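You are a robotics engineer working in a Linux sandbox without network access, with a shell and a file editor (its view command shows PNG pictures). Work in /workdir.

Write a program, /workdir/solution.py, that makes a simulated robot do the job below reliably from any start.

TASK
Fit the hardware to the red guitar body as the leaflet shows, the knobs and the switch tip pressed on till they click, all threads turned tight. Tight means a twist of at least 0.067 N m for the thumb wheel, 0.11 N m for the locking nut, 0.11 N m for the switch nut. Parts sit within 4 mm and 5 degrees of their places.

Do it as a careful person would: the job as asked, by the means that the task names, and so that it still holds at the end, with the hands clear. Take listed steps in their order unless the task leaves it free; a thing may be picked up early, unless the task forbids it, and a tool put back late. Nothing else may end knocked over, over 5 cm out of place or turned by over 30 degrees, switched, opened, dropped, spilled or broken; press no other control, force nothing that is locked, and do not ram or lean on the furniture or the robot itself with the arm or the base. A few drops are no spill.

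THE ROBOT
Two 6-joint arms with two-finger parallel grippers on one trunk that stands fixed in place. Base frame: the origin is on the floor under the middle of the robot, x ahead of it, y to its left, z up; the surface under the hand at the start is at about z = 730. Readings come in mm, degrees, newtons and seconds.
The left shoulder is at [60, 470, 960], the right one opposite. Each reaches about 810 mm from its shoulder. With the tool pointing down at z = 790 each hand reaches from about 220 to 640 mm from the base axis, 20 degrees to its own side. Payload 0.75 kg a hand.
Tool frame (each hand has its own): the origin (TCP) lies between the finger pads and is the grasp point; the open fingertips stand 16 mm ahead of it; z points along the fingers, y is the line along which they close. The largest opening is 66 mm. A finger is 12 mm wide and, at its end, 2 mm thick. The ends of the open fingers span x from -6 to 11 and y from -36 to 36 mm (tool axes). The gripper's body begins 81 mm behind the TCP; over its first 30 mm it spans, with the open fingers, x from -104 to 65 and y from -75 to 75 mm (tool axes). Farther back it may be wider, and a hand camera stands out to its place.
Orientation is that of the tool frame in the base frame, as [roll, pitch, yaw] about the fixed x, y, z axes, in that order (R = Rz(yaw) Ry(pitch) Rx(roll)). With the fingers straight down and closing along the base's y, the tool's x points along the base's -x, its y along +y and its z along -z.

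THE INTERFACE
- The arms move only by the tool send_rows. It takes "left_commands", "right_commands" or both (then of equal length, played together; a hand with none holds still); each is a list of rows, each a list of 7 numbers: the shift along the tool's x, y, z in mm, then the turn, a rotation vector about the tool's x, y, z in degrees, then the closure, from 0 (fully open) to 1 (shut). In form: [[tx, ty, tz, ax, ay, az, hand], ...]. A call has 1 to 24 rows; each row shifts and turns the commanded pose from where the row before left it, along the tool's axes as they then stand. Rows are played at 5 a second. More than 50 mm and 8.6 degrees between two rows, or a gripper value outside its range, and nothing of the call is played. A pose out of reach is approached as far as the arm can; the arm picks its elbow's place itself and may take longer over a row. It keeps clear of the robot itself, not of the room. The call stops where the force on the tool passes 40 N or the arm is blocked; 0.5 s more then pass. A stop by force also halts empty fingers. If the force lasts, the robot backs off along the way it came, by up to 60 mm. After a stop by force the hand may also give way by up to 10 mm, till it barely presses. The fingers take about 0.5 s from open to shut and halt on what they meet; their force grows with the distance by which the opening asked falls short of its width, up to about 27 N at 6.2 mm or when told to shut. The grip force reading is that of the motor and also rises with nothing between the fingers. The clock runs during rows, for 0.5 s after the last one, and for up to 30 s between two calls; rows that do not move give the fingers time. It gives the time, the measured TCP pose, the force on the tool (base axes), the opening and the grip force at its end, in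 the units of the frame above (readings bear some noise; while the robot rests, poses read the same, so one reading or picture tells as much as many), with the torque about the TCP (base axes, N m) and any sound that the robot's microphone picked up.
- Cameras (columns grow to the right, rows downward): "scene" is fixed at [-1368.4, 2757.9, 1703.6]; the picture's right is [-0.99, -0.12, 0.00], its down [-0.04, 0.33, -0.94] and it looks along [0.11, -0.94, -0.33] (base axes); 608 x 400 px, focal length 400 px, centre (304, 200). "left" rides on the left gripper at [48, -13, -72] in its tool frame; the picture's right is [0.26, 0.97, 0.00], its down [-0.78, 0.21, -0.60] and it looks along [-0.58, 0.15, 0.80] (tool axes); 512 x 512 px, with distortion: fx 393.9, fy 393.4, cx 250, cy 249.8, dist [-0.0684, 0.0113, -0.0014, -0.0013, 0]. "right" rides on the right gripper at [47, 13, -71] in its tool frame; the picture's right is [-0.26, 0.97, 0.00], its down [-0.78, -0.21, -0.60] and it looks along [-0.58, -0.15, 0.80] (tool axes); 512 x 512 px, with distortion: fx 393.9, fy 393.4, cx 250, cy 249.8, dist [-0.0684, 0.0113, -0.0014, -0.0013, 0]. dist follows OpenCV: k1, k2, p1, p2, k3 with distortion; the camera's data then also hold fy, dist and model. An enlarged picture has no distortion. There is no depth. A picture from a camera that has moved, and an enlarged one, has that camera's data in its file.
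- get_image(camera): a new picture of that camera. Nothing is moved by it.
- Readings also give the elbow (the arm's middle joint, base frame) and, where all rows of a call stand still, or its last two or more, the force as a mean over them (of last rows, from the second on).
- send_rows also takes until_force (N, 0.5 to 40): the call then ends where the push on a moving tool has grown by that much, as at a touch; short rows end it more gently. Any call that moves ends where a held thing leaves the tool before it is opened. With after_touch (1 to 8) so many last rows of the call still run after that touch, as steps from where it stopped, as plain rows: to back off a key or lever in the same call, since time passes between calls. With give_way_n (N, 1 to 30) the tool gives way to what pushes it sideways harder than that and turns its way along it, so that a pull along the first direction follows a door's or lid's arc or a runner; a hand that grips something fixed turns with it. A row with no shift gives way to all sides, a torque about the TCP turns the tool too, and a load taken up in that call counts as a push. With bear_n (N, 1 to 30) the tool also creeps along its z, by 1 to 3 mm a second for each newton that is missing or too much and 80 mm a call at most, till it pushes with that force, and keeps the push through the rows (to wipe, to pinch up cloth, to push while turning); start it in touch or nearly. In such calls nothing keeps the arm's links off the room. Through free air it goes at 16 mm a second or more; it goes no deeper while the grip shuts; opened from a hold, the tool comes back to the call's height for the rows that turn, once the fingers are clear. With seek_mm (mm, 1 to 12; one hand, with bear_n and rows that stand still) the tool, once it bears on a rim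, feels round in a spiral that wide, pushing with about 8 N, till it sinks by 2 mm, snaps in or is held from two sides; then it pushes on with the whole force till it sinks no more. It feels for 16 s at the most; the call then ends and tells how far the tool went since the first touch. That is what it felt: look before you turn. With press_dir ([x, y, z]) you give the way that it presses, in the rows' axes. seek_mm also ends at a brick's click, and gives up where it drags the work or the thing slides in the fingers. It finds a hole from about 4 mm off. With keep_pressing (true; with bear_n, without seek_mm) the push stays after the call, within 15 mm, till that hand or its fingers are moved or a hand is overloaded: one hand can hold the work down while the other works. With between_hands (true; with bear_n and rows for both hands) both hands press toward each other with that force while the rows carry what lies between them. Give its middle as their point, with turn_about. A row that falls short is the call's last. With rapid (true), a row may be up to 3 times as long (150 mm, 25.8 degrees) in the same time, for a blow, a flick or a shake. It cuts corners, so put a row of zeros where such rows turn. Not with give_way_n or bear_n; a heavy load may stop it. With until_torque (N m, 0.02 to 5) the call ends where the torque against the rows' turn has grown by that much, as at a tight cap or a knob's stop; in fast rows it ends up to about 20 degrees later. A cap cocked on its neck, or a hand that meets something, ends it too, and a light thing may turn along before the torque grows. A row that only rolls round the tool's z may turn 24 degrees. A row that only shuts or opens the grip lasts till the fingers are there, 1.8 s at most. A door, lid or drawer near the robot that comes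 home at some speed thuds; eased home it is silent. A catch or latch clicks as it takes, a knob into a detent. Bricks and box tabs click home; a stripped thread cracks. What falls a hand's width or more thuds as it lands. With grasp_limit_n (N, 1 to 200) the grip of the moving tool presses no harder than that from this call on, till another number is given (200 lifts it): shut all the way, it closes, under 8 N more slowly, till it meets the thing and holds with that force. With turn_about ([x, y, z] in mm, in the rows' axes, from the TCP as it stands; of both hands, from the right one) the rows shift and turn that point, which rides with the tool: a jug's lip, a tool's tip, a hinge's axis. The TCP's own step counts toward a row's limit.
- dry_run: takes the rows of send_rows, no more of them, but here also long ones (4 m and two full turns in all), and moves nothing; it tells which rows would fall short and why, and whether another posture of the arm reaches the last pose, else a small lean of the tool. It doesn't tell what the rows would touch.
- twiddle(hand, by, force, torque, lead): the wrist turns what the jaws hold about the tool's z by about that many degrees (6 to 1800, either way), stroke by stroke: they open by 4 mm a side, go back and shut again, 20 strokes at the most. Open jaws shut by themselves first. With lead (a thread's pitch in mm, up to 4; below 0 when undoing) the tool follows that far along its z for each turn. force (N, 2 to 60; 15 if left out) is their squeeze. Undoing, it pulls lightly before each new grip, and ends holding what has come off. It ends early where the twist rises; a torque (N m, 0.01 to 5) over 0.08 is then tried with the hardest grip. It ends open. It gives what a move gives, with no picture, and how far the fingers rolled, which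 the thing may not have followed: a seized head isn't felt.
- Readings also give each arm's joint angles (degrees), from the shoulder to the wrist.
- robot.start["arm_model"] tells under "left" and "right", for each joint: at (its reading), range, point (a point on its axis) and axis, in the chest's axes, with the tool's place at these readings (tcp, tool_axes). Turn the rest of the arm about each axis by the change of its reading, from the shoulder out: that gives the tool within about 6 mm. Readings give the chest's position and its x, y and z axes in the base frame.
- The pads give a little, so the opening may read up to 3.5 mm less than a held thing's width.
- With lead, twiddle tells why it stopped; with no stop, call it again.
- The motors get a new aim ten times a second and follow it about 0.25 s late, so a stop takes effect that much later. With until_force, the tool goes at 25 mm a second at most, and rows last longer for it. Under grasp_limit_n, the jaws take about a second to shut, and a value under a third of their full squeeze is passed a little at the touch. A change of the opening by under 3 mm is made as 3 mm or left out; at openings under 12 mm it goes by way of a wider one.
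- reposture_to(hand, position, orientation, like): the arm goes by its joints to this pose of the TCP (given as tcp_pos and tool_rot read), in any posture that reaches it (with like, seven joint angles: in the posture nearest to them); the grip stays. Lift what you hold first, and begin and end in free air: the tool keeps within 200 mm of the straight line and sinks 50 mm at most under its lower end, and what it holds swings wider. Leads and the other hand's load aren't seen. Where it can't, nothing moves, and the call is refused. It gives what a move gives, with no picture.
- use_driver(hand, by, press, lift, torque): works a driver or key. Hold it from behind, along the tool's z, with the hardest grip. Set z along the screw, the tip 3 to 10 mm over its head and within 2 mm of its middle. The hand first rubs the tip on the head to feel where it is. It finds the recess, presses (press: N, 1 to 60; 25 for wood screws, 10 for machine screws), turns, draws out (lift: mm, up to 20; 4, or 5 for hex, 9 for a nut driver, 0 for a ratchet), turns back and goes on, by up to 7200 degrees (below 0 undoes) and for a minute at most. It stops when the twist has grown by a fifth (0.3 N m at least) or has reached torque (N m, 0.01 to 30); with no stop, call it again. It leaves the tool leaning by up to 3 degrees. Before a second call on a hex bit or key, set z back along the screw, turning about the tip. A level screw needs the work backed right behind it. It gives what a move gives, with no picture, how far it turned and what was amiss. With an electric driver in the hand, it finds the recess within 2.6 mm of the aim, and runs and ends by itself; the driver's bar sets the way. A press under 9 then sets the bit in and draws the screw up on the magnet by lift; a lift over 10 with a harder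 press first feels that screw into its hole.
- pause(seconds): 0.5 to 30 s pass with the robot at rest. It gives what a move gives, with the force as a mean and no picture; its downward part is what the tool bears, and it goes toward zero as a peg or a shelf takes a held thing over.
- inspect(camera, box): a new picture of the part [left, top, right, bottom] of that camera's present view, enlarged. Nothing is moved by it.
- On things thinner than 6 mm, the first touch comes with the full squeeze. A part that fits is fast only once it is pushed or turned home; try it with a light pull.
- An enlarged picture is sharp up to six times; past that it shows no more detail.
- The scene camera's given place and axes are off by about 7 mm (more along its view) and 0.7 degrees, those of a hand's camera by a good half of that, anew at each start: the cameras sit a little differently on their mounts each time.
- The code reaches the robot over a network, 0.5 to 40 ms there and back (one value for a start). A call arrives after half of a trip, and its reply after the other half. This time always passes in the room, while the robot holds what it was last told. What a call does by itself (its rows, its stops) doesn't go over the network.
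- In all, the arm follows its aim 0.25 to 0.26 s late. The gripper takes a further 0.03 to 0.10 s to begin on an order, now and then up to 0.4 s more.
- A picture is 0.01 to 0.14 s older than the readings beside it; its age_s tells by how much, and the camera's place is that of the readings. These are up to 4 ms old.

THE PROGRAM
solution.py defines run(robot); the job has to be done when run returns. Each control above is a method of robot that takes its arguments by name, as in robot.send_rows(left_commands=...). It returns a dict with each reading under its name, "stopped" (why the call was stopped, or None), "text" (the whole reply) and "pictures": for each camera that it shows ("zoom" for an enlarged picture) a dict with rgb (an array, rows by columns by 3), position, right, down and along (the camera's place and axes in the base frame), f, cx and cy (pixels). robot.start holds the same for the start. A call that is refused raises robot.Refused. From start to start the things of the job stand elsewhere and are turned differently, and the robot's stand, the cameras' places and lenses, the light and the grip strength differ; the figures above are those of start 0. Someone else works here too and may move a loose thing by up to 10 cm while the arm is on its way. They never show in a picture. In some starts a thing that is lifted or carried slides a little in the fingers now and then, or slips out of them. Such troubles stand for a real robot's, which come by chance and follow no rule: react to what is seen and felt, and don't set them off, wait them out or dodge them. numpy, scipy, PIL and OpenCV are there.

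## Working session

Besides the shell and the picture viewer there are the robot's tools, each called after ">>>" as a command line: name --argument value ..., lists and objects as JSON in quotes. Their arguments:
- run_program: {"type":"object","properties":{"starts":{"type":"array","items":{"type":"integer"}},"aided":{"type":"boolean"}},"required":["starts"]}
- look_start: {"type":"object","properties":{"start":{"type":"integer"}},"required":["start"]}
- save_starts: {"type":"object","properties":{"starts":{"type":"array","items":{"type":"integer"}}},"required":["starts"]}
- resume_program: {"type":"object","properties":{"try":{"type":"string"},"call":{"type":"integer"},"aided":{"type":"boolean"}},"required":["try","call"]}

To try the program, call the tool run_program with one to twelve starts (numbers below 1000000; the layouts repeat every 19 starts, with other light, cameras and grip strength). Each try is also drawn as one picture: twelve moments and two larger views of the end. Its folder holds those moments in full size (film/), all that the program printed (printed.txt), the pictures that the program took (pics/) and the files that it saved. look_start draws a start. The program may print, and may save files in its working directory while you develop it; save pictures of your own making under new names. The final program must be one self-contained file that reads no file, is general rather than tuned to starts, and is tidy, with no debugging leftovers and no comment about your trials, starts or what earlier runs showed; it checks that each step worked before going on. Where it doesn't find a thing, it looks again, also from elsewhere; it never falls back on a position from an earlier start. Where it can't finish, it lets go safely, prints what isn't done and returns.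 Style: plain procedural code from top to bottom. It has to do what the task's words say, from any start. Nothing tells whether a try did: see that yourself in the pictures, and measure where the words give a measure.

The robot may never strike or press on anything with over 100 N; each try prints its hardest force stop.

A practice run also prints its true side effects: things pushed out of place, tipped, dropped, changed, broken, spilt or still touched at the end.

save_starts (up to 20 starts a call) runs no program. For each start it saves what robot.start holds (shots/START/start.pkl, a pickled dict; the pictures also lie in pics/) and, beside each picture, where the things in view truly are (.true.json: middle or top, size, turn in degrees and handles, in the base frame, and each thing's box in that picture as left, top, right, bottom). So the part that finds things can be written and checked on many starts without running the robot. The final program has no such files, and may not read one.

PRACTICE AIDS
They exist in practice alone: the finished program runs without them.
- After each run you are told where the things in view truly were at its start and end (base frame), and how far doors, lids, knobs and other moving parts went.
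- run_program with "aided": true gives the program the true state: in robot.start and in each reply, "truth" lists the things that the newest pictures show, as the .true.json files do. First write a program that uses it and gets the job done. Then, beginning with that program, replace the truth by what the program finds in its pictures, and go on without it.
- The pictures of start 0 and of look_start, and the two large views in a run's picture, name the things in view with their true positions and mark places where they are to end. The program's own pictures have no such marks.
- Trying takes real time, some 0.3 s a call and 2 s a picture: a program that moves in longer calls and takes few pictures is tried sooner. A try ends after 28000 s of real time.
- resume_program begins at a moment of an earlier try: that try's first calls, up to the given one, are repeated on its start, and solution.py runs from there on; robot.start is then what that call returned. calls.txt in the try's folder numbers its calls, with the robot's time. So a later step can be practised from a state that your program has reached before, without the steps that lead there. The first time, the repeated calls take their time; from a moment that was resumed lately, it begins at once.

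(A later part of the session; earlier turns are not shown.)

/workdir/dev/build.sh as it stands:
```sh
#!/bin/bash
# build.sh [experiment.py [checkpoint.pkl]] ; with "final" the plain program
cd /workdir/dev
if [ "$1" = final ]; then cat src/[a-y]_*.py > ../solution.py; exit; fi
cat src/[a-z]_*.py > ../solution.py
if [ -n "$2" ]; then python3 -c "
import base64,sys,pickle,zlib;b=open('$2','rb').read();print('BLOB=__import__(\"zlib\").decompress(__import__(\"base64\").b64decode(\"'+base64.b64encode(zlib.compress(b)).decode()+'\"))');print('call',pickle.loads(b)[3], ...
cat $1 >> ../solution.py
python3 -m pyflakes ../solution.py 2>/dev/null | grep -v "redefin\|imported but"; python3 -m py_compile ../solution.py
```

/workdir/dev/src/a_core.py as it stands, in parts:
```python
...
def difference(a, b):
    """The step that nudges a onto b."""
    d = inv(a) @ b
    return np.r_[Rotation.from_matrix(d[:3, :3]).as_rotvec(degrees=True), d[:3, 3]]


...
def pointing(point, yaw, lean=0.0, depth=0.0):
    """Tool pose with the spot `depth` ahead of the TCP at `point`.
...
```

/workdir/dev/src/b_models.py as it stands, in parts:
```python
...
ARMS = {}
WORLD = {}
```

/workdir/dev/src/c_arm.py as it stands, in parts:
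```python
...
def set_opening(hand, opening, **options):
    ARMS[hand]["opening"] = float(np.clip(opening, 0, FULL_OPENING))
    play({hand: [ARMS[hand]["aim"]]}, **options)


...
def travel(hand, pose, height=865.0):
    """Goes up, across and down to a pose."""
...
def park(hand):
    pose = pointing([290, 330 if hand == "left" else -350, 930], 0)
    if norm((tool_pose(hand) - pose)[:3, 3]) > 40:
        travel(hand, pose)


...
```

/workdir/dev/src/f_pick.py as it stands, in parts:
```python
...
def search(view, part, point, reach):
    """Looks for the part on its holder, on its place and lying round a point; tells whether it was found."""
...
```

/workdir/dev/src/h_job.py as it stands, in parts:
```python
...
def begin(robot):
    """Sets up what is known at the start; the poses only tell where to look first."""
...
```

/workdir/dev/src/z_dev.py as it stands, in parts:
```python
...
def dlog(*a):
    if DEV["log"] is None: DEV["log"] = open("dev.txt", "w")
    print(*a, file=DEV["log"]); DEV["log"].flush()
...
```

>>> run_program --starts '[4,5,7,8,9,10,13,16]' --aided true

```text
start 4: the program ran to its end; ended at 1770 s after 1238 calls; force stops 4, the hardest at 56 N; side effects: gb body is still touched; picture: runs/048_start4/film.png
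truly, at the start (base frame, mm): open-coil pickup middle [418.0, 263.0, 742.0], turned -75.0 degrees; pickup ring middle [621.0, -431.0, 749.0], turned -114.0 degrees; covered pickup middle [460.0, 329.0, 742.0], turned -87.0 degrees; pickup ring middle [581.0, -523.0, 749.0], turned -114.0 degrees; guitar bridge middle [719.0, 266.0, 736.0], turned -71.0 degrees; tailpiece middle [606.0, 302.0, 737.0], turned -98.0 degrees; switch washer middle [546.0, -377.0, 748.0], turned -114.0 degrees; locking nut middle [452.0, -443.0, 746.0], turned -114.0 degrees; thumb wheel middle [475.0, -391.0, 749.0], turned -114.0 degrees; locking nut middle [430.0, -494.0, 746.0], turned -114.0 degrees; volume knob middle [442.0, -316.0, 747.0], turned -114.0 degrees; volume knob middle [397.0, -419.0, 747.0], turned -114.0 degrees; tone knob middle [420.0, -367.0, 747.0], turned -114.0 degrees; tone knob middle [375.0, -470.0, 747.0], turned -114.0 degrees; switch nut middle [518.0, -441.0, 751.0], turned -114.0 degrees; switch tip middle [492.0, -501.0, 749.0], turned -114.0 degrees
truly, at the end (base frame, mm): open-coil pickup middle [381.0, -89.0, 777.0], turned -77.0 degrees; pickup ring middle [381.0, -89.0, 782.0], turned -77.0 degrees; covered pickup middle [402.0, -180.0, 778.0], turned -77.0 degrees; guitar bridge middle [370.0, -47.0, 795.0], turned -77.0 degrees; tailpiece middle [360.0, -2.0, 790.0], turned -77.0 degrees; thumb wheel middle [406.0, -39.0, 787.0], turned -75.0 degrees; locking nut middle [399.0, 7.0, 801.0], turned -74.0 degrees; thumb wheel middle [334.0, -56.0, 785.0], turned -62.0 degrees; locking nut middle [319.0, -12.0, 799.0], turned -61.0 degrees; volume knob middle [278.0, -57.0, 788.0], turned -71.0 degrees; volume knob middle [233.0, -27.0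, 787.0], turned -37.0 degrees; tone knob middle [268.0, 19.0, 787.0], turned -58.0 degrees; guitar body middle [378.0, -82.0, 770.0], turned -77.0 degrees; valve middle [453.0, 475.0, 779.0], turned -90.0 degrees; valve holder middle [453.0, 475.0, 739.0], turned -90.0 degrees; thumb nut middle [514.0, 602.0, 895.0], turned -90.0 degrees
Not done: tone knob, switch tip

start 5: the program ran to its end; ended at 2008 s after 1316 calls; force stops 30, the hardest at 46 N; side effects: gb body is still touched; picture: runs/048_start5/film.png
truly, at the start (base frame, mm): open-coil pickup middle [412.0, 260.0, 742.0], turned -89.0 degrees; pickup ring middle [603.0, -355.0, 749.0], turned -95.0 degrees; covered pickup middle [499.0, 361.0, 742.0], turned -88.0 degrees; pickup ring middle [594.0, -455.0, 749.0], turned -95.0 degrees; guitar bridge middle [676.0, 246.0, 736.0], turned -94.0 degrees; tailpiece middle [705.0, 339.0, 737.0], turned -115.0 degrees; thumb wheel middle [456.0, -309.0, 749.0], turned -95.0 degrees; locking nut middle [447.0, -420.0, 746.0], turned -95.0 degrees; thumb wheel middle [451.0, -364.0, 749.0], turned -95.0 degrees; locking nut middle [442.0, -476.0, 746.0], turned -95.0 degrees; volume knob middle [396.0, -304.0, 747.0], turned -95.0 degrees; volume knob middle [387.0, -415.0, 747.0], turned -95.0 degrees; tone knob middle [392.0, -359.0, 747.0], turned -95.0 degrees; tone knob middle [382.0, -471.0, 747.0], turned -95.0 degrees; switch nut middle [509.0, -397.0, 751.0], turned -95.0 degrees; switch tip middle [504.0, -462.0, 749.0], turned -95.0 degrees
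truly, at the end (base frame, mm): open-coil pickup middle [355.0, -114.0, 777.0], turned -77.0 degrees; pickup ring middle [355.0, -114.0, 782.0], turned -77.0 degrees; covered pickup middle [376.0, -203.0, 777.0], turned -77.0 degrees; pickup ring middle [376.0, -204.0, 782.0], turned -77.0 degrees; guitar bridge middle [345.0, -70.0, 794.0], turned -77.0 degrees; tailpiece middle [335.0, -25.0, 789.0], turned -78.0 degrees; switch washer middle [289.0, -197.0, 778.0], turned -57.0 degrees; thumb wheel middle [381.0, -62.0, 786.0], turned -60.0 degrees; locking nut middle [375.0, -16.0, 800.0], turned -60.0 degrees; thumb wheel middle [309.0, -78.0, 785.0], turned -49.0 degrees; locking nut middle [295.0, -34.0, 799.0], turned -47.0 degrees; volume knob middle [327.0, 51.0, 786.0], turned -78.0 degrees; tone knob middle [396.0, -391.0, 747.0], turned -89.0 degrees; tone knob middle [398.0, -503.0, 747.0], turned -89.0 degrees; switch nut middle [289.0, -197.0, 783.0], turned -69.0 degrees; switch tip middle [517.0, -483.0, 749.0], turned -89.0 degrees
Not done: volume knob, tone knob, tone knob, switch tip

start 7: the program ran to its end; ended at 1877 s after 1340 calls; force stops 1, the hardest at 40 N; side effects: none; picture: runs/048_start7/film.png
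truly, at the start (base frame, mm): open-coil pickup middle [415.0, 256.0, 742.0], turned -75.0 degrees; pickup ring middle [642.0, -364.0, 749.0], turned -81.0 degrees; covered pickup middle [390.0, 346.0, 742.0], turned -59.0 degrees; pickup ring middle [658.0, -462.0, 749.0], turned -81.0 degrees; guitar bridge middle [522.0, 258.0, 736.0], turned -66.0 degrees; tailpiece middle [715.0, 299.0, 737.0], turned -101.0 degrees; switch washer middle [550.0, -359.0, 748.0], turned -81.0 degrees; thumb wheel middle [488.0, -355.0, 749.0], turned -81.0 degrees; locking nut middle [507.0, -465.0, 746.0], turned -81.0 degrees; thumb wheel middle [497.0, -410.0, 749.0], turned -81.0 degrees; locking nut middle [516.0, -520.0, 746.0], turned -81.0 degrees; volume knob middle [429.0, -365.0, 747.0], turned -81.0 degrees; volume knob middle [447.0, -475.0, 747.0], turned -81.0 degrees; tone knob middle [438.0, -420.0, 747.0], turned -81.0 degrees; switch nut middle [561.0, -428.0, 751.0], turned -81.0 degrees; switch tip middle [572.0, -492.0, 749.0], turned -81.0 degrees
truly, at the end (base frame, mm): open-coil pickup middle [359.0, -85.0, 777.0], turned -77.0 degrees; pickup ring middle [359.0, -86.0, 782.0], turned -77.0 degrees; covered pickup middle [380.0, -174.0, 777.0], turned -76.0 degrees; guitar bridge middle [350.0, -41.0, 794.0], turned -77.0 degrees; tailpiece middle [340.0, 4.0, 789.0], turned -77.0 degrees; locking nut middle [299.0, -6.0, 799.0], turned -25.0 degrees; volume knob middle [258.0, -51.0, 787.0], turned -32.0 degrees; volume knob middle [214.0, -20.0, 787.0], turned -14.0 degrees; tone knob middle [248.0, 25.0, 787.0], turned -18.0 degrees; tone knob middle [229.0, 87.0, 784.0], turned -71.0 degrees; guitar body middle [358.0, -77.0, 769.0], turned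 -77.0 degrees; valve middle [453.0, 475.0, 779.0], turned -90.0 degrees; valve holder middle [453.0, 475.0, 739.0], turned -90.0 degrees; scrap tray middle [583.0, 460.0, 746.0], turned -90.0 degrees; valve cage middle [486.0, 690.0, 855.0], turned -90.0 degrees
Not done: tone knob, switch tip

start 8: the program ran to its end; ended at 1668 s after 1065 calls; force stops 0; side effects: none; picture: runs/048_start8/film.png
truly, at the start (base frame, mm): open-coil pickup middle [498.0, 273.0, 742.0], turned -93.0 degrees; pickup ring middle [663.0, -393.0, 749.0], turned -99.0 degrees; pickup ring middle [648.0, -492.0, 749.0], turned -99.0 degrees; tailpiece middle [597.0, 335.0, 737.0], turned -84.0 degrees; switch washer middle [577.0, -359.0, 748.0], turned -99.0 degrees; thumb wheel middle [520.0, -336.0, 749.0], turned -99.0 degrees; locking nut middle [503.0, -447.0, 746.0], turned -99.0 degrees; thumb wheel middle [512.0, -391.0, 749.0], turned -99.0 degrees; locking nut middle [494.0, -502.0, 746.0], turned -99.0 degrees; volume knob middle [461.0, -327.0, 747.0], turned -99.0 degrees; volume knob middle [444.0, -437.0, 747.0], turned -99.0 degrees; tone knob middle [452.0, -382.0, 747.0], turned -99.0 degrees; tone knob middle [435.0, -493.0, 747.0], turned -99.0 degrees; switch nut middle [567.0, -428.0, 751.0], turned -99.0 degrees; switch tip middle [557.0, -493.0, 749.0], turned -99.0 degrees; guitar body middle [557.0, -30.0, 770.0], turned -90.0 degrees
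truly, at the end (base frame, mm): open-coil pickup middle [358.0, -88.0, 777.0], turned -79.0 degrees; pickup ring middle [358.0, -88.0, 782.0], turned -79.0 degrees; covered pickup middle [375.0, -178.0, 777.0], turned -78.0 degrees; pickup ring middle [375.0, -178.0, 782.0], turned -78.0 degrees; guitar bridge middle [348.0, -45.0, 794.0], turned -79.0 degrees; tailpiece middle [338.0, -1.0, 789.0], turned -79.0 degrees; thumb wheel middle [384.0, -38.0, 786.0], turned -60.0 degrees; locking nut middle [379.0, 8.0, 800.0], turned -61.0 degrees; thumb wheel middle [312.0, -52.0, 785.0], turned -49.0 degrees; locking nut middle [298.0, -8.0, 799.0], turned -49.0 degrees; volume knob middle [255.0, -52.0, 787.0], turned -51.0 degrees; volume knob middle [196.0, -80.0, 738.0], turned -108.0 degrees; switch nut middle [290.0, -170.0, 783.0], turned -65.0 degrees; guitar body middle [354.0, -80.0, 769.0], turned -79.0 degrees; valve middle [453.0, 475.0, 779.0], turned -90.0 degrees; valve holder middle [453.0, 475.0, 739.0], turned -90.0 degrees
Not done: volume knob, tone knob, tone knob, switch tip

start 9: the program ran to its end; ended at 1773 s after 1172 calls; force stops 0; side effects: none; picture: runs/048_start9/film.png
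truly, at the start (base frame, mm): open-coil pickup middle [501.0, 291.0, 742.0], turned -77.0 degrees; pickup ring middle [582.0, -377.0, 749.0], turned -82.0 degrees; covered pickup middle [378.0, 318.0, 742.0], turned -96.0 degrees; pickup ring middle [596.0, -476.0, 749.0], turned -82.0 degrees; guitar bridge middle [596.0, 237.0, 736.0], turned -94.0 degrees; tailpiece middle [581.0, 348.0, 737.0], turned -89.0 degrees; switch washer middle [490.0, -370.0, 748.0], turned -82.0 degrees; thumb wheel middle [428.0, -365.0, 749.0], turned -82.0 degrees; locking nut middle [445.0, -476.0, 746.0], turned -82.0 degrees; thumb wheel middle [437.0, -420.0, 749.0], turned -82.0 degrees; locking nut middle [453.0, -531.0, 746.0], turned -82.0 degrees; volume knob middle [369.0, -374.0, 747.0], turned -82.0 degrees; volume knob middle [385.0, -484.0, 747.0], turned -82.0 degrees; tone knob middle [377.0, -429.0, 747.0], turned -82.0 degrees; tone knob middle [393.0, -540.0, 747.0], turned -82.0 degrees; switch nut middle [500.0, -440.0, 751.0], turned -82.0 degrees
truly, at the end (base frame, mm): covered pickup middle [363.0, -184.0, 777.0], turned -83.0 degrees; pickup ring middle [363.0, -185.0, 782.0], turned -83.0 degrees; tailpiece middle [340.0, -4.0, 789.0], turned -83.0 degrees; locking nut middle [380.0, 2.0, 800.0], turned -39.0 degrees; valve middle [453.0, 475.0, 779.0], turned -90.0 degrees; valve holder middle [453.0, 475.0, 739.0], turned -90.0 degrees; parts board middle [501.0, -439.0, 740.0], turned -82.0 degrees; guitar body middle [349.0, -85.0, 769.0], turned -83.0 degrees; scrap tray middle [583.0, 460.0, 746.0], turned -90.0 degrees; valve cage middle [486.0, 690.0, 855.0], turned -90.0 degrees
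Not done: switch tip

start 10: the program ran to its end; ended at 2048 s after 1319 calls; force stops 6, the hardest at 45 N; side effects: gb body is still touched; picture: runs/048_start10/film.png
truly, at the start (base frame, mm): open-coil pickup middle [502.0, 289.0, 742.0], turned -89.0 degrees; pickup ring middle [575.0, -371.0, 749.0], turned -98.0 degrees; covered pickup middle [469.0, 348.0, 742.0], turned -88.0 degrees; pickup ring middle [561.0, -470.0, 749.0], turned -98.0 degrees; guitar bridge middle [617.0, 255.0, 736.0], turned -84.0 degrees; switch washer middle [489.0, -338.0, 748.0], turned -98.0 degrees; thumb wheel middle [431.0, -316.0, 749.0], turned -98.0 degrees; locking nut middle [416.0, -427.0, 746.0], turned -98.0 degrees; thumb wheel middle [424.0, -371.0, 749.0], turned -98.0 degrees; locking nut middle [408.0, -482.0, 746.0], turned -98.0 degrees; volume knob middle [372.0, -307.0, 747.0], turned -98.0 degrees; volume knob middle [356.0, -418.0, 747.0], turned -98.0 degrees; tone knob middle [364.0, -363.0, 747.0], turned -98.0 degrees; tone knob middle [348.0, -474.0, 747.0], turned -98.0 degrees; switch nut middle [479.0, -407.0, 751.0], turned -98.0 degrees; switch tip middle [470.0, -472.0, 749.0], turned -98.0 degrees
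truly, at the end (base frame, mm): covered pickup middle [362.0, -179.0, 777.0], turned -81.0 degrees; tailpiece middle [335.0, -1.0, 789.0], turned -82.0 degrees; locking nut middle [375.0, 6.0, 800.0], turned -66.0 degrees; guitar body middle [347.0, -81.0, 769.0], turned -81.0 degrees; valve middle [453.0, 475.0, 779.0], turned -90.0 degrees; valve holder middle [453.0, 475.0, 739.0], turned -90.0 degrees; thumb nut middle [458.0, 602.0, 895.0], turned -90.0 degrees; thumb nut middle [514.0, 602.0, 895.0], turned -90.0 degrees; scrap tray middle [583.0, 460.0, 746.0], turned -90.0 degrees; burnt valve middle [486.0, 644.0, 833.0], turned -90.0 degrees; valve damper middle [486.0, 673.0, 873.0], turned -90.0 degrees; valve cage middle [486.0, 690.0, 855.0], turned -90.0 degrees; valve middle [486.0, 702.0, 833.0], turned -90.0 degrees
Not done: volume knob, tone knob, tone knob, switch tip

start 13: the program ran to its end; ended at 1356 s after 870 calls; force stops 0; side effects: none; picture: runs/048_start13/film.png
truly, at the start (base frame, mm): open-coil pickup middle [466.0, 252.0, 742.0], turned -96.0 degrees; pickup ring middle [615.0, -369.0, 749.0], turned -81.0 degrees; covered pickup middle [408.0, 334.0, 742.0], turned -103.0 degrees; pickup ring middle [630.0, -467.0, 749.0], turned -81.0 degrees; guitar bridge middle [655.0, 259.0, 736.0], turned -80.0 degrees; tailpiece middle [574.0, 332.0, 737.0], turned -118.0 degrees; switch washer middle [523.0, -363.0, 748.0], turned -81.0 degrees; thumb wheel middle [461.0, -359.0, 749.0], turned -81.0 degrees; locking nut middle [479.0, -469.0, 746.0], turned -81.0 degrees; thumb wheel middle [470.0, -414.0, 749.0], turned -81.0 degrees; locking nut middle [488.0, -525.0, 746.0], turned -81.0 degrees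; volume knob middle [402.0, -368.0, 747.0], turned -81.0 degrees; volume knob middle [420.0, -479.0, 747.0], turned -81.0 degrees; tone knob middle [411.0, -424.0, 747.0], turned -81.0 degrees; tone knob middle [428.0, -534.0, 747.0], turned -81.0 degrees; switch nut middle [534.0, -432.0, 751.0], turned -81.0 degrees
truly, at the end (base frame, mm): covered pickup middle [364.0, -183.0, 777.0], turned -84.0 degrees; pickup ring middle [630.0, -467.0, 749.0], turned -81.0 degrees; tailpiece middle [346.0, -1.0, 790.0], turned -85.0 degrees; locking nut middle [386.0, 2.0, 801.0], turned -35.0 degrees; volume knob middle [402.0, -368.0, 747.0], turned -81.0 degrees; volume knob middle [419.0, -478.0, 747.0], turned -81.0 degrees; tone knob middle [410.0, -423.0, 747.0], turned -81.0 degrees; switch nut middle [533.0, -432.0, 751.0], turned -81.0 degrees; switch tip middle [543.0, -496.0, 749.0], turned -81.0 degrees; valve middle [453.0, 475.0, 779.0], turned -90.0 degrees; valve holder middle [453.0, 475.0, 739.0], turned -90.0 degrees; parts board middle [533.0, -431.0, 740.0], turned -81.0 degrees; guitar body middle [353.0, -83.0, 769.0], turned -84.0 degrees; scrap tray middle [583.0, 460.0, 746.0], turned -90.0 degrees; valve cage middle [486.0, 690.0, 855.0], turned -90.0 degrees
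Not done: pickup ring, pickup ring, switch nut, volume knob, volume knob, tone knob, tone knob, switch tip

start 16: the program ran to its end; ended at 1874 s after 1203 calls; force stops 14, the hardest at 44 N; side effects: gb body is still touched; picture: runs/048_start16/film.png
truly, at the start (base frame, mm): open-coil pickup middle [381.0, 250.0, 742.0], turned -97.0 degrees; pickup ring middle [544.0, -401.0, 749.0], turned -107.0 degrees; covered pickup middle [374.0, 339.0, 742.0], turned -90.0 degrees; pickup ring middle [514.0, -496.0, 749.0], turned -107.0 degrees; tailpiece middle [728.0, 233.0, 737.0], turned -89.0 degrees; switch washer middle [464.0, -355.0, 748.0], turned -107.0 degrees; thumb wheel middle [411.0, -324.0, 749.0], turned -107.0 degrees; locking nut middle [378.0, -431.0, 746.0], turned -107.0 degrees; thumb wheel middle [394.0, -377.0, 749.0], turned -107.0 degrees; locking nut middle [361.0, -484.0, 746.0], turned -107.0 degrees; volume knob middle [353.0, -306.0, 747.0], turned -107.0 degrees; volume knob middle [320.0, -413.0, 747.0], turned -107.0 degrees; tone knob middle [337.0, -360.0, 747.0], turned -107.0 degrees; tone knob middle [304.0, -467.0, 747.0], turned -107.0 degrees; switch nut middle [443.0, -422.0, 751.0], turned -107.0 degrees; parts board middle [443.0, -422.0, 740.0], turned -107.0 degrees
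truly, at the end (base frame, mm): open-coil pickup middle [347.0, -85.0, 777.0], turned -87.0 degrees; pickup ring middle [347.0, -85.0, 782.0], turned -87.0 degrees; covered pickup middle [351.0, -178.0, 777.0], turned -87.0 degrees; pickup ring middle [351.0, -179.0, 782.0], turned -87.0 degrees; guitar bridge middle [344.0, -42.0, 794.0], turned -87.0 degrees; tailpiece middle [341.0, 4.0, 789.0], turned -87.0 degrees; thumb wheel middle [381.0, -40.0, 786.0], turned -81.0 degrees; locking nut middle [382.0, 6.0, 800.0], turned -72.0 degrees; thumb wheel middle [307.0, -44.0, 785.0], turned -65.0 degrees; locking nut middle [300.0, 1.0, 799.0], turned -72.0 degrees; tone knob middle [334.0, -364.0, 747.0], turned -106.0 degrees; switch tip middle [424.0, -487.0, 749.0], turned -106.0 degrees; guitar body middle [345.0, -78.0, 769.0], turned -87.0 degrees; valve middle [453.0, 475.0, 779.0], turned -90.0 degrees; valve holder middle [453.0, 475.0, 739.0], turned -90.0 degrees; thumb nut middle [514.0, 602.0, 895.0], turned -90.0 degrees
Not done: volume knob, tone knob, tone knob, switch tip
```

```bash
cd /workdir/dev; cat > summ.py <<'EOF'
import sys,glob,re
short={'thumb wheel':'whl','bridge':'brg','tailpiece':'tail','locking nut':'lnut','open-coil pickup':'opu','covered pickup':'cpu','switch washer':'wsh','pickup ring':'ring','switch nut':'snut','volume knob':'vol','tone knob':'tone','switch tip':'tip'}
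for d in sorted(glob.glob('../runs/%s*'%sys.argv[1])):
    out=[]; ev=[]; i=0
    for l in open(d+'/dev.txt'):
        if l.startswith('== checkpoint i'): i=int(l.split()[2][1:])
        if l.startswith('!'):
            n=l.split()[0][1:]
            t='F' if 'passed its limit' in l else 'B' if 'blocked' in l else 'SLIP' if 'left the tool' in l else 'R' if 'out of reach' in l else None
            m=re.search(r"'heard': '([^']*)'",l)
            if m and m.group(1)!='snap': t=(t or '')+'<'+m.group(1)+'>'
            if t is None and not m: t='?'
            if t: ev.append(t+n)
        m=re.match(r'= (\w+) (.*?) ?-> (\w+) calls (\d+)-(\d+)',l)
        if m:
            f,a,r,c0,c1=m.groups()
            if f=='install':
                if ev or r!='True': out.append('%d:%s%s[%s]'%(i,short[a],'' if r=='True' else ' FAIL',' '.join(ev[:16])+(' +%d'%(len(ev)-16) if len(ev)>16 else '')))
                ev=[]
            elif f=='draw_body_near' and r=='True':
                if ev: out.append('prep[%s]'%' '.join(ev))
                ev=[]
            elif r=='False' or (f=='find_again' and 'checkpoint' and i>0) or f=='press_from_above' or (f=='find_part' and i not in (2,3,6,7)): ev.append('%s%s%s'%({'find_again':'again','press_from_above':'press','find_part':'find'}.get(f,f),'-' if r=='False' else '+',c1))
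    print(d[8:],' '.join(out),ev or '')
EOF
python3 summ.py 048
```

```text
048_start10 12:vol[pick-924 again+926 find+928] 13:vol FAIL[seat-1056 seat-1184 seat-1279 pick-1289 find+1291 R1308 pick-1308 F1309 F1311 F1313 F1315 F1317 find-1318] ['F1319']
048_start13 6:opu[in_place-684 pick-694 pick-703] 9:ring FAIL[in_place-859 find-869] 
048_start16 3:tail[R329 pick-330] 5:lnut[pick-538 again+540 find+544] 12:vol[pick-981 again+983 find+985 again+1000] 13:vol FAIL[seat-1145 R1148 F1179 F1181 F1182 F1184 F1186 F1188 F1190 F1192 pick-1192 F1193 F1195 F1197 F1199 F1201 +1] ['F1203']
048_start4 2:brg[R260 pick-261] 13:vol[press+1039] 15:tone FAIL[R1142 R1143 R1174 R1175 press+1175 R1176 R1177 R1208 R1209 press+1209 fasten-1209 R1210 find+1211 F1212 R1214 R1215 +14] ['R1238']
048_start5 2:brg[SLIP283 pick-284] 13:vol FAIL[press+1066 press+1085 fasten-1085 find+1095 F1109 F1111 again+1117 F1119 F1121 F1122 F1124 F1126 F1127 F1128 F1141 F1142 +27] ['F1316']
048_start7 11:snut[F947] 13:vol[press+1087] 15:tone FAIL[R1194 R1195 R1226 R1227 press+1227 R1228 R1229 R1260 R1261 press+1261 fasten-1261 R1262 find+1263 R1264 R1266 R1267 +73] ['R1340']
048_start8 3:tail[pick-319] 13:vol FAIL[press+1036 press+1049 fasten-1049 find+1051 R1052 R1054 pick-1054 R1055 R1057 R1059 R1061 R1063 find-1064] ['R1065']
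048_start9 13:vol[press+994] 14:tone[pick-1004 again+1006 find+1008 pick-1017 again+1019 find+1021 pick-1029 again+1031 find+1033] 16:tip FAIL[in_place-1161 find-1171] 
```

```bash
cd /workdir/runs; grep "^!114[23]" 048_start4/dev.txt | cut -c1-600; grep "^!1194" 048_start7/dev.txt | cut -c1-600; grep "^!1052" 048_start8/dev.txt | cut -c1-600;  grep "^!329" 048_start16/dev.txt | cut -c1-500; cat > ../dev/seg.sh <<'EOF'
#!/bin/bash
# seg.sh run from to [keep-fits]: the log between two call numbers
awk -v a=$2 -v b=$3 '/^[#!][0-9]+ /{n=substr($1,2)+0} /^  T[0-9]+/{n=substr($1,2)+0} n>=a&&n<=b' /workdir/runs/$1/dev.txt | { if [ -z "$4" ]; then grep -v "^    f\|^  T"; else cat; fi; } | sed "s/'grasp_limit_n'/g/; s/'until_torque'/ut/; s/stopped in row/row/; s/(right hand): //; s/ Mz[-0-9.]*//; s/  */ /g; s/, / /g" | cut -c1-${W:-110}
EOF
chmod +x ../dev/seg.sh; ../dev/seg.sh 048_start8 1005 1050
```

```text
!1142 1703s   r [196.7, 3.3, 835.5] F[3.9, 11.4, -2.2] Mz0.03 o0.0/26.3  {'right hand out of reach, approached as far as the arm can': "row 6 (row 6: the arm would meet the robot's body; short by 9.0 mm and 0.0 degrees)"}
!1143 1703s   r [192.6, -11.6, 814.0] F[4.2, 11.5, -2.1] Mz0.0 o0.0/25.6  {'right hand out of reach, approached as far as the arm can': "row 1 (row 1: the arm would meet the robot's body; short by 16.0 mm and 0.0 degrees)"}
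!1194 1776s   r [179.1, -53.1, 840.1] F[3.3, 9.4, -3.0] Mz-0.03 o0.0/20.8  {'right hand out of reach, approached as far as the arm can': "row 9 (row 9: the arm would meet the robot's body; short by 4.0 mm and 0.0 degrees)"}
!1052 1661s   r [192.4, -102.4, 853.2] F[0.0, 1.5, 3.3] Mz-0.02 o47.9/0.1  {'right hand out of reach, approached as far as the arm can': "row 10 (row 10: the arm would meet the robot's body; short by 16.0 mm and 0.0 degrees)"}
!329 557s   l [711.6, 233.8, 755.4] F[-1.9, -0.1, 2.5] Mz0.09 o40.5/0.1  {'left hand out of reach, approached as far as the arm can': 'row 6 (row 6: joint 2 at its end (1 is at the shoulder); short by 5.0 mm and 0.0 degrees)'}
#1005 1603s r [214.4 -16.0 801.6] F[0.2 1.1 1.4] o24.0/32.7 
#1006 1604s r [214.4 -16.0 801.6] F[-0.3 1.2 1.3] o24.0/33.4 
#1007 1605s r [214.4 -16.0 801.5] F[0.1 0.7 1.4] o24.0/32.6 
#1008 1605s r [214.4 -16.0 801.5] F[-0.2 0.4 1.4] o24.0/32.7 
#1009 1606s r [214.4 -16.0 801.4] F[-0.7 1.5 2.2] o24.0/32.2 
#1010 1607s r [214.4 -16.0 801.4] F[-0.2 0.9 1.5] o24.0/32.6 
#1011 1608s r [214.4 -16.0 801.4] F[-1.1 -0.4 2.1] o24.0/32.6 
#1012 1608s r [214.4 -16.0 801.3] F[0.7 0.1 2.1] o24.0/32.9 
#1013 1609s r [214.4 -16.0 801.3] F[0.2 0.1 2.0] o24.0/33.5 
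#1014 1610s r [214.4 -16.0 801.2] F[-0.7 1.2 2.2] o24.0/32.8 
#1015 1611s r [214.3 -17.7 861.4] F[0.2 -0.3 -4.5] o24.0/32.9 
#1016 1612s {g: 200} r [214.3 -17.6 863.7] F[0.9 4.7 -2.5] o38.1/0.1 
#1017 1614s r [214.8 -17.0 976.2] F[0.0 0.4 -5.6] o38.1/0.1 
#1018 1617s r [208.5 -39.9 835.8] F[0.7 1.9 3.3] o0.0/25.8 
#1019 1619s r [212.8 -17.9 811.6] F[0.5 2.0 2.6] o0.0/25.7 
#1020 1621s r [215.7 -15.3 813.8] F[0.0 2.5 3.5] o0.0/25.5 
#1021 1622s r [215.5 -15.4 811.1] F[0.2 1.7 3.0] o0.0/25.5 
#1022 1623s r [215.6 -15.3 809.4] F[0.3 0.7 2.2] o0.0/25.3 
#1023 1624s r [215.9 -15.1 807.2] F[-0.3 1.0 2.7] o0.0/25.6 
#1024 1624s r [215.8 -15.3 806.5] F[0.5 0.8 8.6] o0.0/25.8 
#1025 1625s r [215.8 -15.3 806.5] F[-0.1 -2.4 12.7] o0.0/26.1 
#1026 1626s r [215.8 -15.2 806.5] F[-0.7 -2.3 14.4] o0.0/26.1 
#1027 1626s r [216.0 -14.6 806.6] F[-1.4 -3.4 17.3] o0.0/26.1 
#1028 1627s r [216.2 -14.1 806.6] F[-2.3 -4.3 19.0] o0.0/25.9 
#1029 1628s r [216.5 -13.5 806.7] F[-1.8 -5.5 21.4] o0.0/25.8 
#1030 1629s r [216.5 -12.7 806.7] F[-2.5 -6.5 23.8] o0.0/25.9 
#1031 1630s r [216.6 -12.5 806.7] F[-3.7 -9.6 26.8] o0.0/25.5 
#1032 1630s r [216.7 -12.2 806.7] F[-3.6 -9.3 29.2] o0.0/25.8 
#1033 1631s r [217.0 -11.4 806.7] F[-4.4 -10.1 32.5] o0.0/25.9 
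#1034 1632s r [217.3 -10.8 806.8] F[-5.5 -11.7 35.7] o0.0/25.3 
#1035 1632s r [217.5 -10.1 806.8] F[-0.3 0.9 0.5] o0.0/26.0 
#1036 1635s r [219.5 -4.5 843.9] F[-0.3 -0.5 -5.2] o0.0/25.3 
= press_from_above right volume knob -> None calls 1017-1036 t=1635 cpu 0.2
#1037 1637s r [213.7 -19.6 828.0] F[1.0 2.4 2.5] o0.0/25.7 
#1038 1639s r [214.5 -16.0 814.2] F[0.4 1.8 3.4] o0.0/25.7 
#1039 1641s r [215.5 -16.4 815.0] F[0.2 1.8 2.7] o0.0/26.4 
#1040 1643s r [213.8 -15.3 813.9] F[0.3 2.3 2.8] o0.0/25.6 
#1041 1646s r [214.5 -15.3 813.1] F[-0.4 0.3 2.5] o0.0/25.4 
#1042 1648s r [214.8 -14.4 815.5] F[0.8 1.6 2.3] o0.0/26.1 
#1043 1648s r [214.2 -15.1 813.1] F[0.3 0.8 2.7] o0.0/25.7 
#1044 1649s r [214.5 -15.1 811.3] F[0.9 2.6 3.1] o0.0/25.7 
#1045 1650s r [214.3 -15.2 808.8] F[-0.4 0.8 2.4] o0.0/25.5 
#1046 1651s r [214.3 -15.1 808.0] F[0.8 1.9 3.3] o0.0/26.0 
#1047 1651s r [214.3 -15.2 806.8] F[-0.3 0.4 7.4] o0.0/26.0 
#1048 1652s r [214.3 -15.1 806.8] F[0.1 2.3 -1.7] o0.0/25.9 
#1049 1654s r [216.5 -9.6 845.2] F[0.1 -0.6 -4.0] o0.0/25.7 
= press_from_above right volume knob -> None calls 1036-1049 t=1654 cpu 0.1
= fasten right volume knob -> False calls 984-1049 t=1654 cpu 0.4
#1050 1658s r [193.8 -76.5 986.6] F[0.7 3.3 2.7] o66.0/0.0 
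```

```bash
cd /workdir/dev; cat > x23.py <<'EOF'
import re
def run(robot):
    begin(robot); R = WORLD["robot"]; park("left")
    travel("right", pointing([300, -60, 930], 30))
    first = True
    for opening in (0, 26, 40):
        set_opening("right", opening)
        for y in (-12, 65):
            for yaw in (-30, 0, 20, 45, 70, 90, 120):
                out = []
                for x in (195, 205, 215, 225, 235, 250):
                    poses = [pointing([x, y, 940], yaw)] + [pointing([x, y, z], yaw) for z in range(890, 779, -5)]
                    aim, rows = ARMS["right"]["aim"], []
                    for p in poses:
                        d = difference(aim, p); aim = p; rows.append([*map(float, d[3:]), *map(float, d[:3]), float(1 - opening / 66)])
                    r = robot.dry_run(right_commands=rows)
                    if first: dlog(r); first = False
                    m = re.search(r"row (\d+)", r["text"])
                    out.append("ok " if not m else "%d%s" % (900 - 5 * int(m.group(1)), "" if "robot's body" in r["text"] else "*"))
                dlog("P", opening, y, yaw, *out)
EOF
./build.sh x23.py
```

```text
(no output)
```

>>> run_program --starts '[8]' --aided true

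```text
start 8: the program ran to its end; ended at 21 s after 257 calls; force stops 0; side effects: none; picture: runs/049_start8/film.png
truly, at the start (base frame, mm): open-coil pickup middle [498.0, 273.0, 742.0], turned -93.0 degrees; pickup ring middle [663.0, -393.0, 749.0], turned -99.0 degrees; pickup ring middle [648.0, -492.0, 749.0], turned -99.0 degrees; tailpiece middle [597.0, 335.0, 737.0], turned -84.0 degrees; switch washer middle [577.0, -359.0, 748.0], turned -99.0 degrees; thumb wheel middle [520.0, -336.0, 749.0], turned -99.0 degrees; locking nut middle [503.0, -447.0, 746.0], turned -99.0 degrees; thumb wheel middle [512.0, -391.0, 749.0], turned -99.0 degrees; locking nut middle [494.0, -502.0, 746.0], turned -99.0 degrees; volume knob middle [461.0, -327.0, 747.0], turned -99.0 degrees; volume knob middle [444.0, -437.0, 747.0], turned -99.0 degrees; tone knob middle [452.0, -382.0, 747.0], turned -99.0 degrees; tone knob middle [435.0, -493.0, 747.0], turned -99.0 degrees; switch nut middle [567.0, -428.0, 751.0], turned -99.0 degrees; switch tip middle [557.0, -493.0, 749.0], turned -99.0 degrees; guitar body middle [557.0, -30.0, 770.0], turned -90.0 degrees
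truly, at the end (base frame, mm): open-coil pickup middle [498.0, 273.0, 742.0], turned -93.0 degrees; guitar bridge middle [619.0, 256.0, 736.0], turned -88.0 degrees; tailpiece middle [597.0, 335.0, 737.0], turned -84.0 degrees; valve middle [453.0, 475.0, 779.0], turned -90.0 degrees; valve holder middle [453.0, 475.0, 739.0], turned -90.0 degrees; guitar body middle [557.0, -30.0, 770.0], turned -90.0 degrees; scrap tray middle [583.0, 460.0, 746.0], turned -90.0 degrees; burnt valve middle [486.0, 644.0, 833.0], turned -90.0 degrees; valve cage middle [486.0, 690.0, 855.0], turned -90.0 degrees
```

```bash
cd /workdir/runs; grep -v "^#" 049_start8/dev.txt | cut -c1-900
```

```text
{'stopped': None, 'text': "right hand would fall short: row 19, 20, 21, 22, 23, 24 (row 19: the arm would meet the robot's body; short by 7.0 mm and 0.0 degrees; no clear posture reaches the last pose from here; it does with the tool turned by [-8.0, 29.0, 0.0] degrees about the base axes)", 'right hand would fall short': "row 19, 20, 21, 22, 23, 24 (row 19: the arm would meet the robot's body; short by 7.0 mm and 0.0 degrees; no clear posture reaches the last pose from here; it does with the tool turned by [-8.0, 29.0, 0.0] degrees about the base axes)", 'truth': [{'name': 'open-coil pickup', 'centre': [498.0, 273.0, 742.0], 'size': [38.0, 84.0, 25.0], 'yaw': -93.0, 'tilt': 0, 'foot_top_z': [730.0, 755.0]}, {'name': 'pickup ring', 'centre': [663.0, -393.0, 749.0], 'size': [47.0, 94.0, 7.0], 'yaw': -99.0, 'tilt': 0, 'foot_top_z': [746.0, 753.0]}, {'name': 'pickup ring', 'centre': [648.0,
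P 0 -12 -30 805 785 ok  ok  ok  ok 
P 0 -12 0 785 ok  ok  ok  ok  ok 
P 0 -12 20 800 780 ok  ok  ok  ok 
P 0 -12 45 810 785 ok  ok  ok  ok 
P 0 -12 70 805 780 ok  ok  ok  ok 
P 0 -12 90 795 ok  ok  ok  ok  ok 
P 0 -12 120 805 790 ok  ok  ok  ok 
P 0 65 -30 805 785 ok  ok  ok  ok 
P 0 65 0 785 ok  ok  ok  ok  ok 
P 0 65 20 800 780 ok  ok  ok  ok 
P 0 65 45 805 785 ok  ok  ok  ok 
P 0 65 70 805 780 ok  ok  ok  ok 
P 0 65 90 795 ok  ok  ok  ok  ok 
P 0 65 120 805 785 ok  ok  ok  ok 
P 26 -12 -30 825 800 780 ok  ok  ok 
P 26 -12 0 785 ok  ok  ok  ok  ok 
P 26 -12 20 820 790 ok  ok  ok  ok 
P 26 -12 45 830 810 785 ok  ok  ok 
P 26 -12 70 830 810 790 ok  ok  ok 
P 26 -12 90 825 805 ok  ok  ok  ok 
P 26 -12 120 830 810 795 ok  ok  ok 
P 26 65 -30 825 800 780 ok  ok  ok 
P 26 65 0 785 ok  ok  ok  ok  ok 
P 26 65 20 815 785 ok  ok  ok  ok 
P 26 65 45 830 805 785 ok  ok  ok 
P 26 65 70 830 810 790 ok  ok  ok 
P 26 65 90 825 805 ok  ok  ok  ok 
P 26 65 120 825 810 790 ok  ok  ok 
P 40 -12 -30 835 810 785 ok  ok  ok 
P 40 -12 0 785 ok  ok  ok  ok  ok 
P 40 -12 20 825 795 ok  ok  ok  ok 
P 40 -12 45 840 820 795 780 ok  ok 
P 40 -12 70 845 825 805 780 ok  ok 
P 40 -12 90 845 820 795 ok  ok  ok 
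P 40 -12 120 835 820 805 780 ok  ok 
P 40 65 -30 835 810 785 ok  ok  ok 
P 40 65 0 785 ok  ok  ok  ok  ok 
P 40 65 20 825 795 ok  ok  ok  ok 
P 40 65 45 840 820 795 780 ok  ok 
P 40 65 70 845 825 805 780 ok  ok 
P 40 65 90 840 820 795 ok  ok  ok 
P 40 65 120 835 820 805 780 ok  ok 
```

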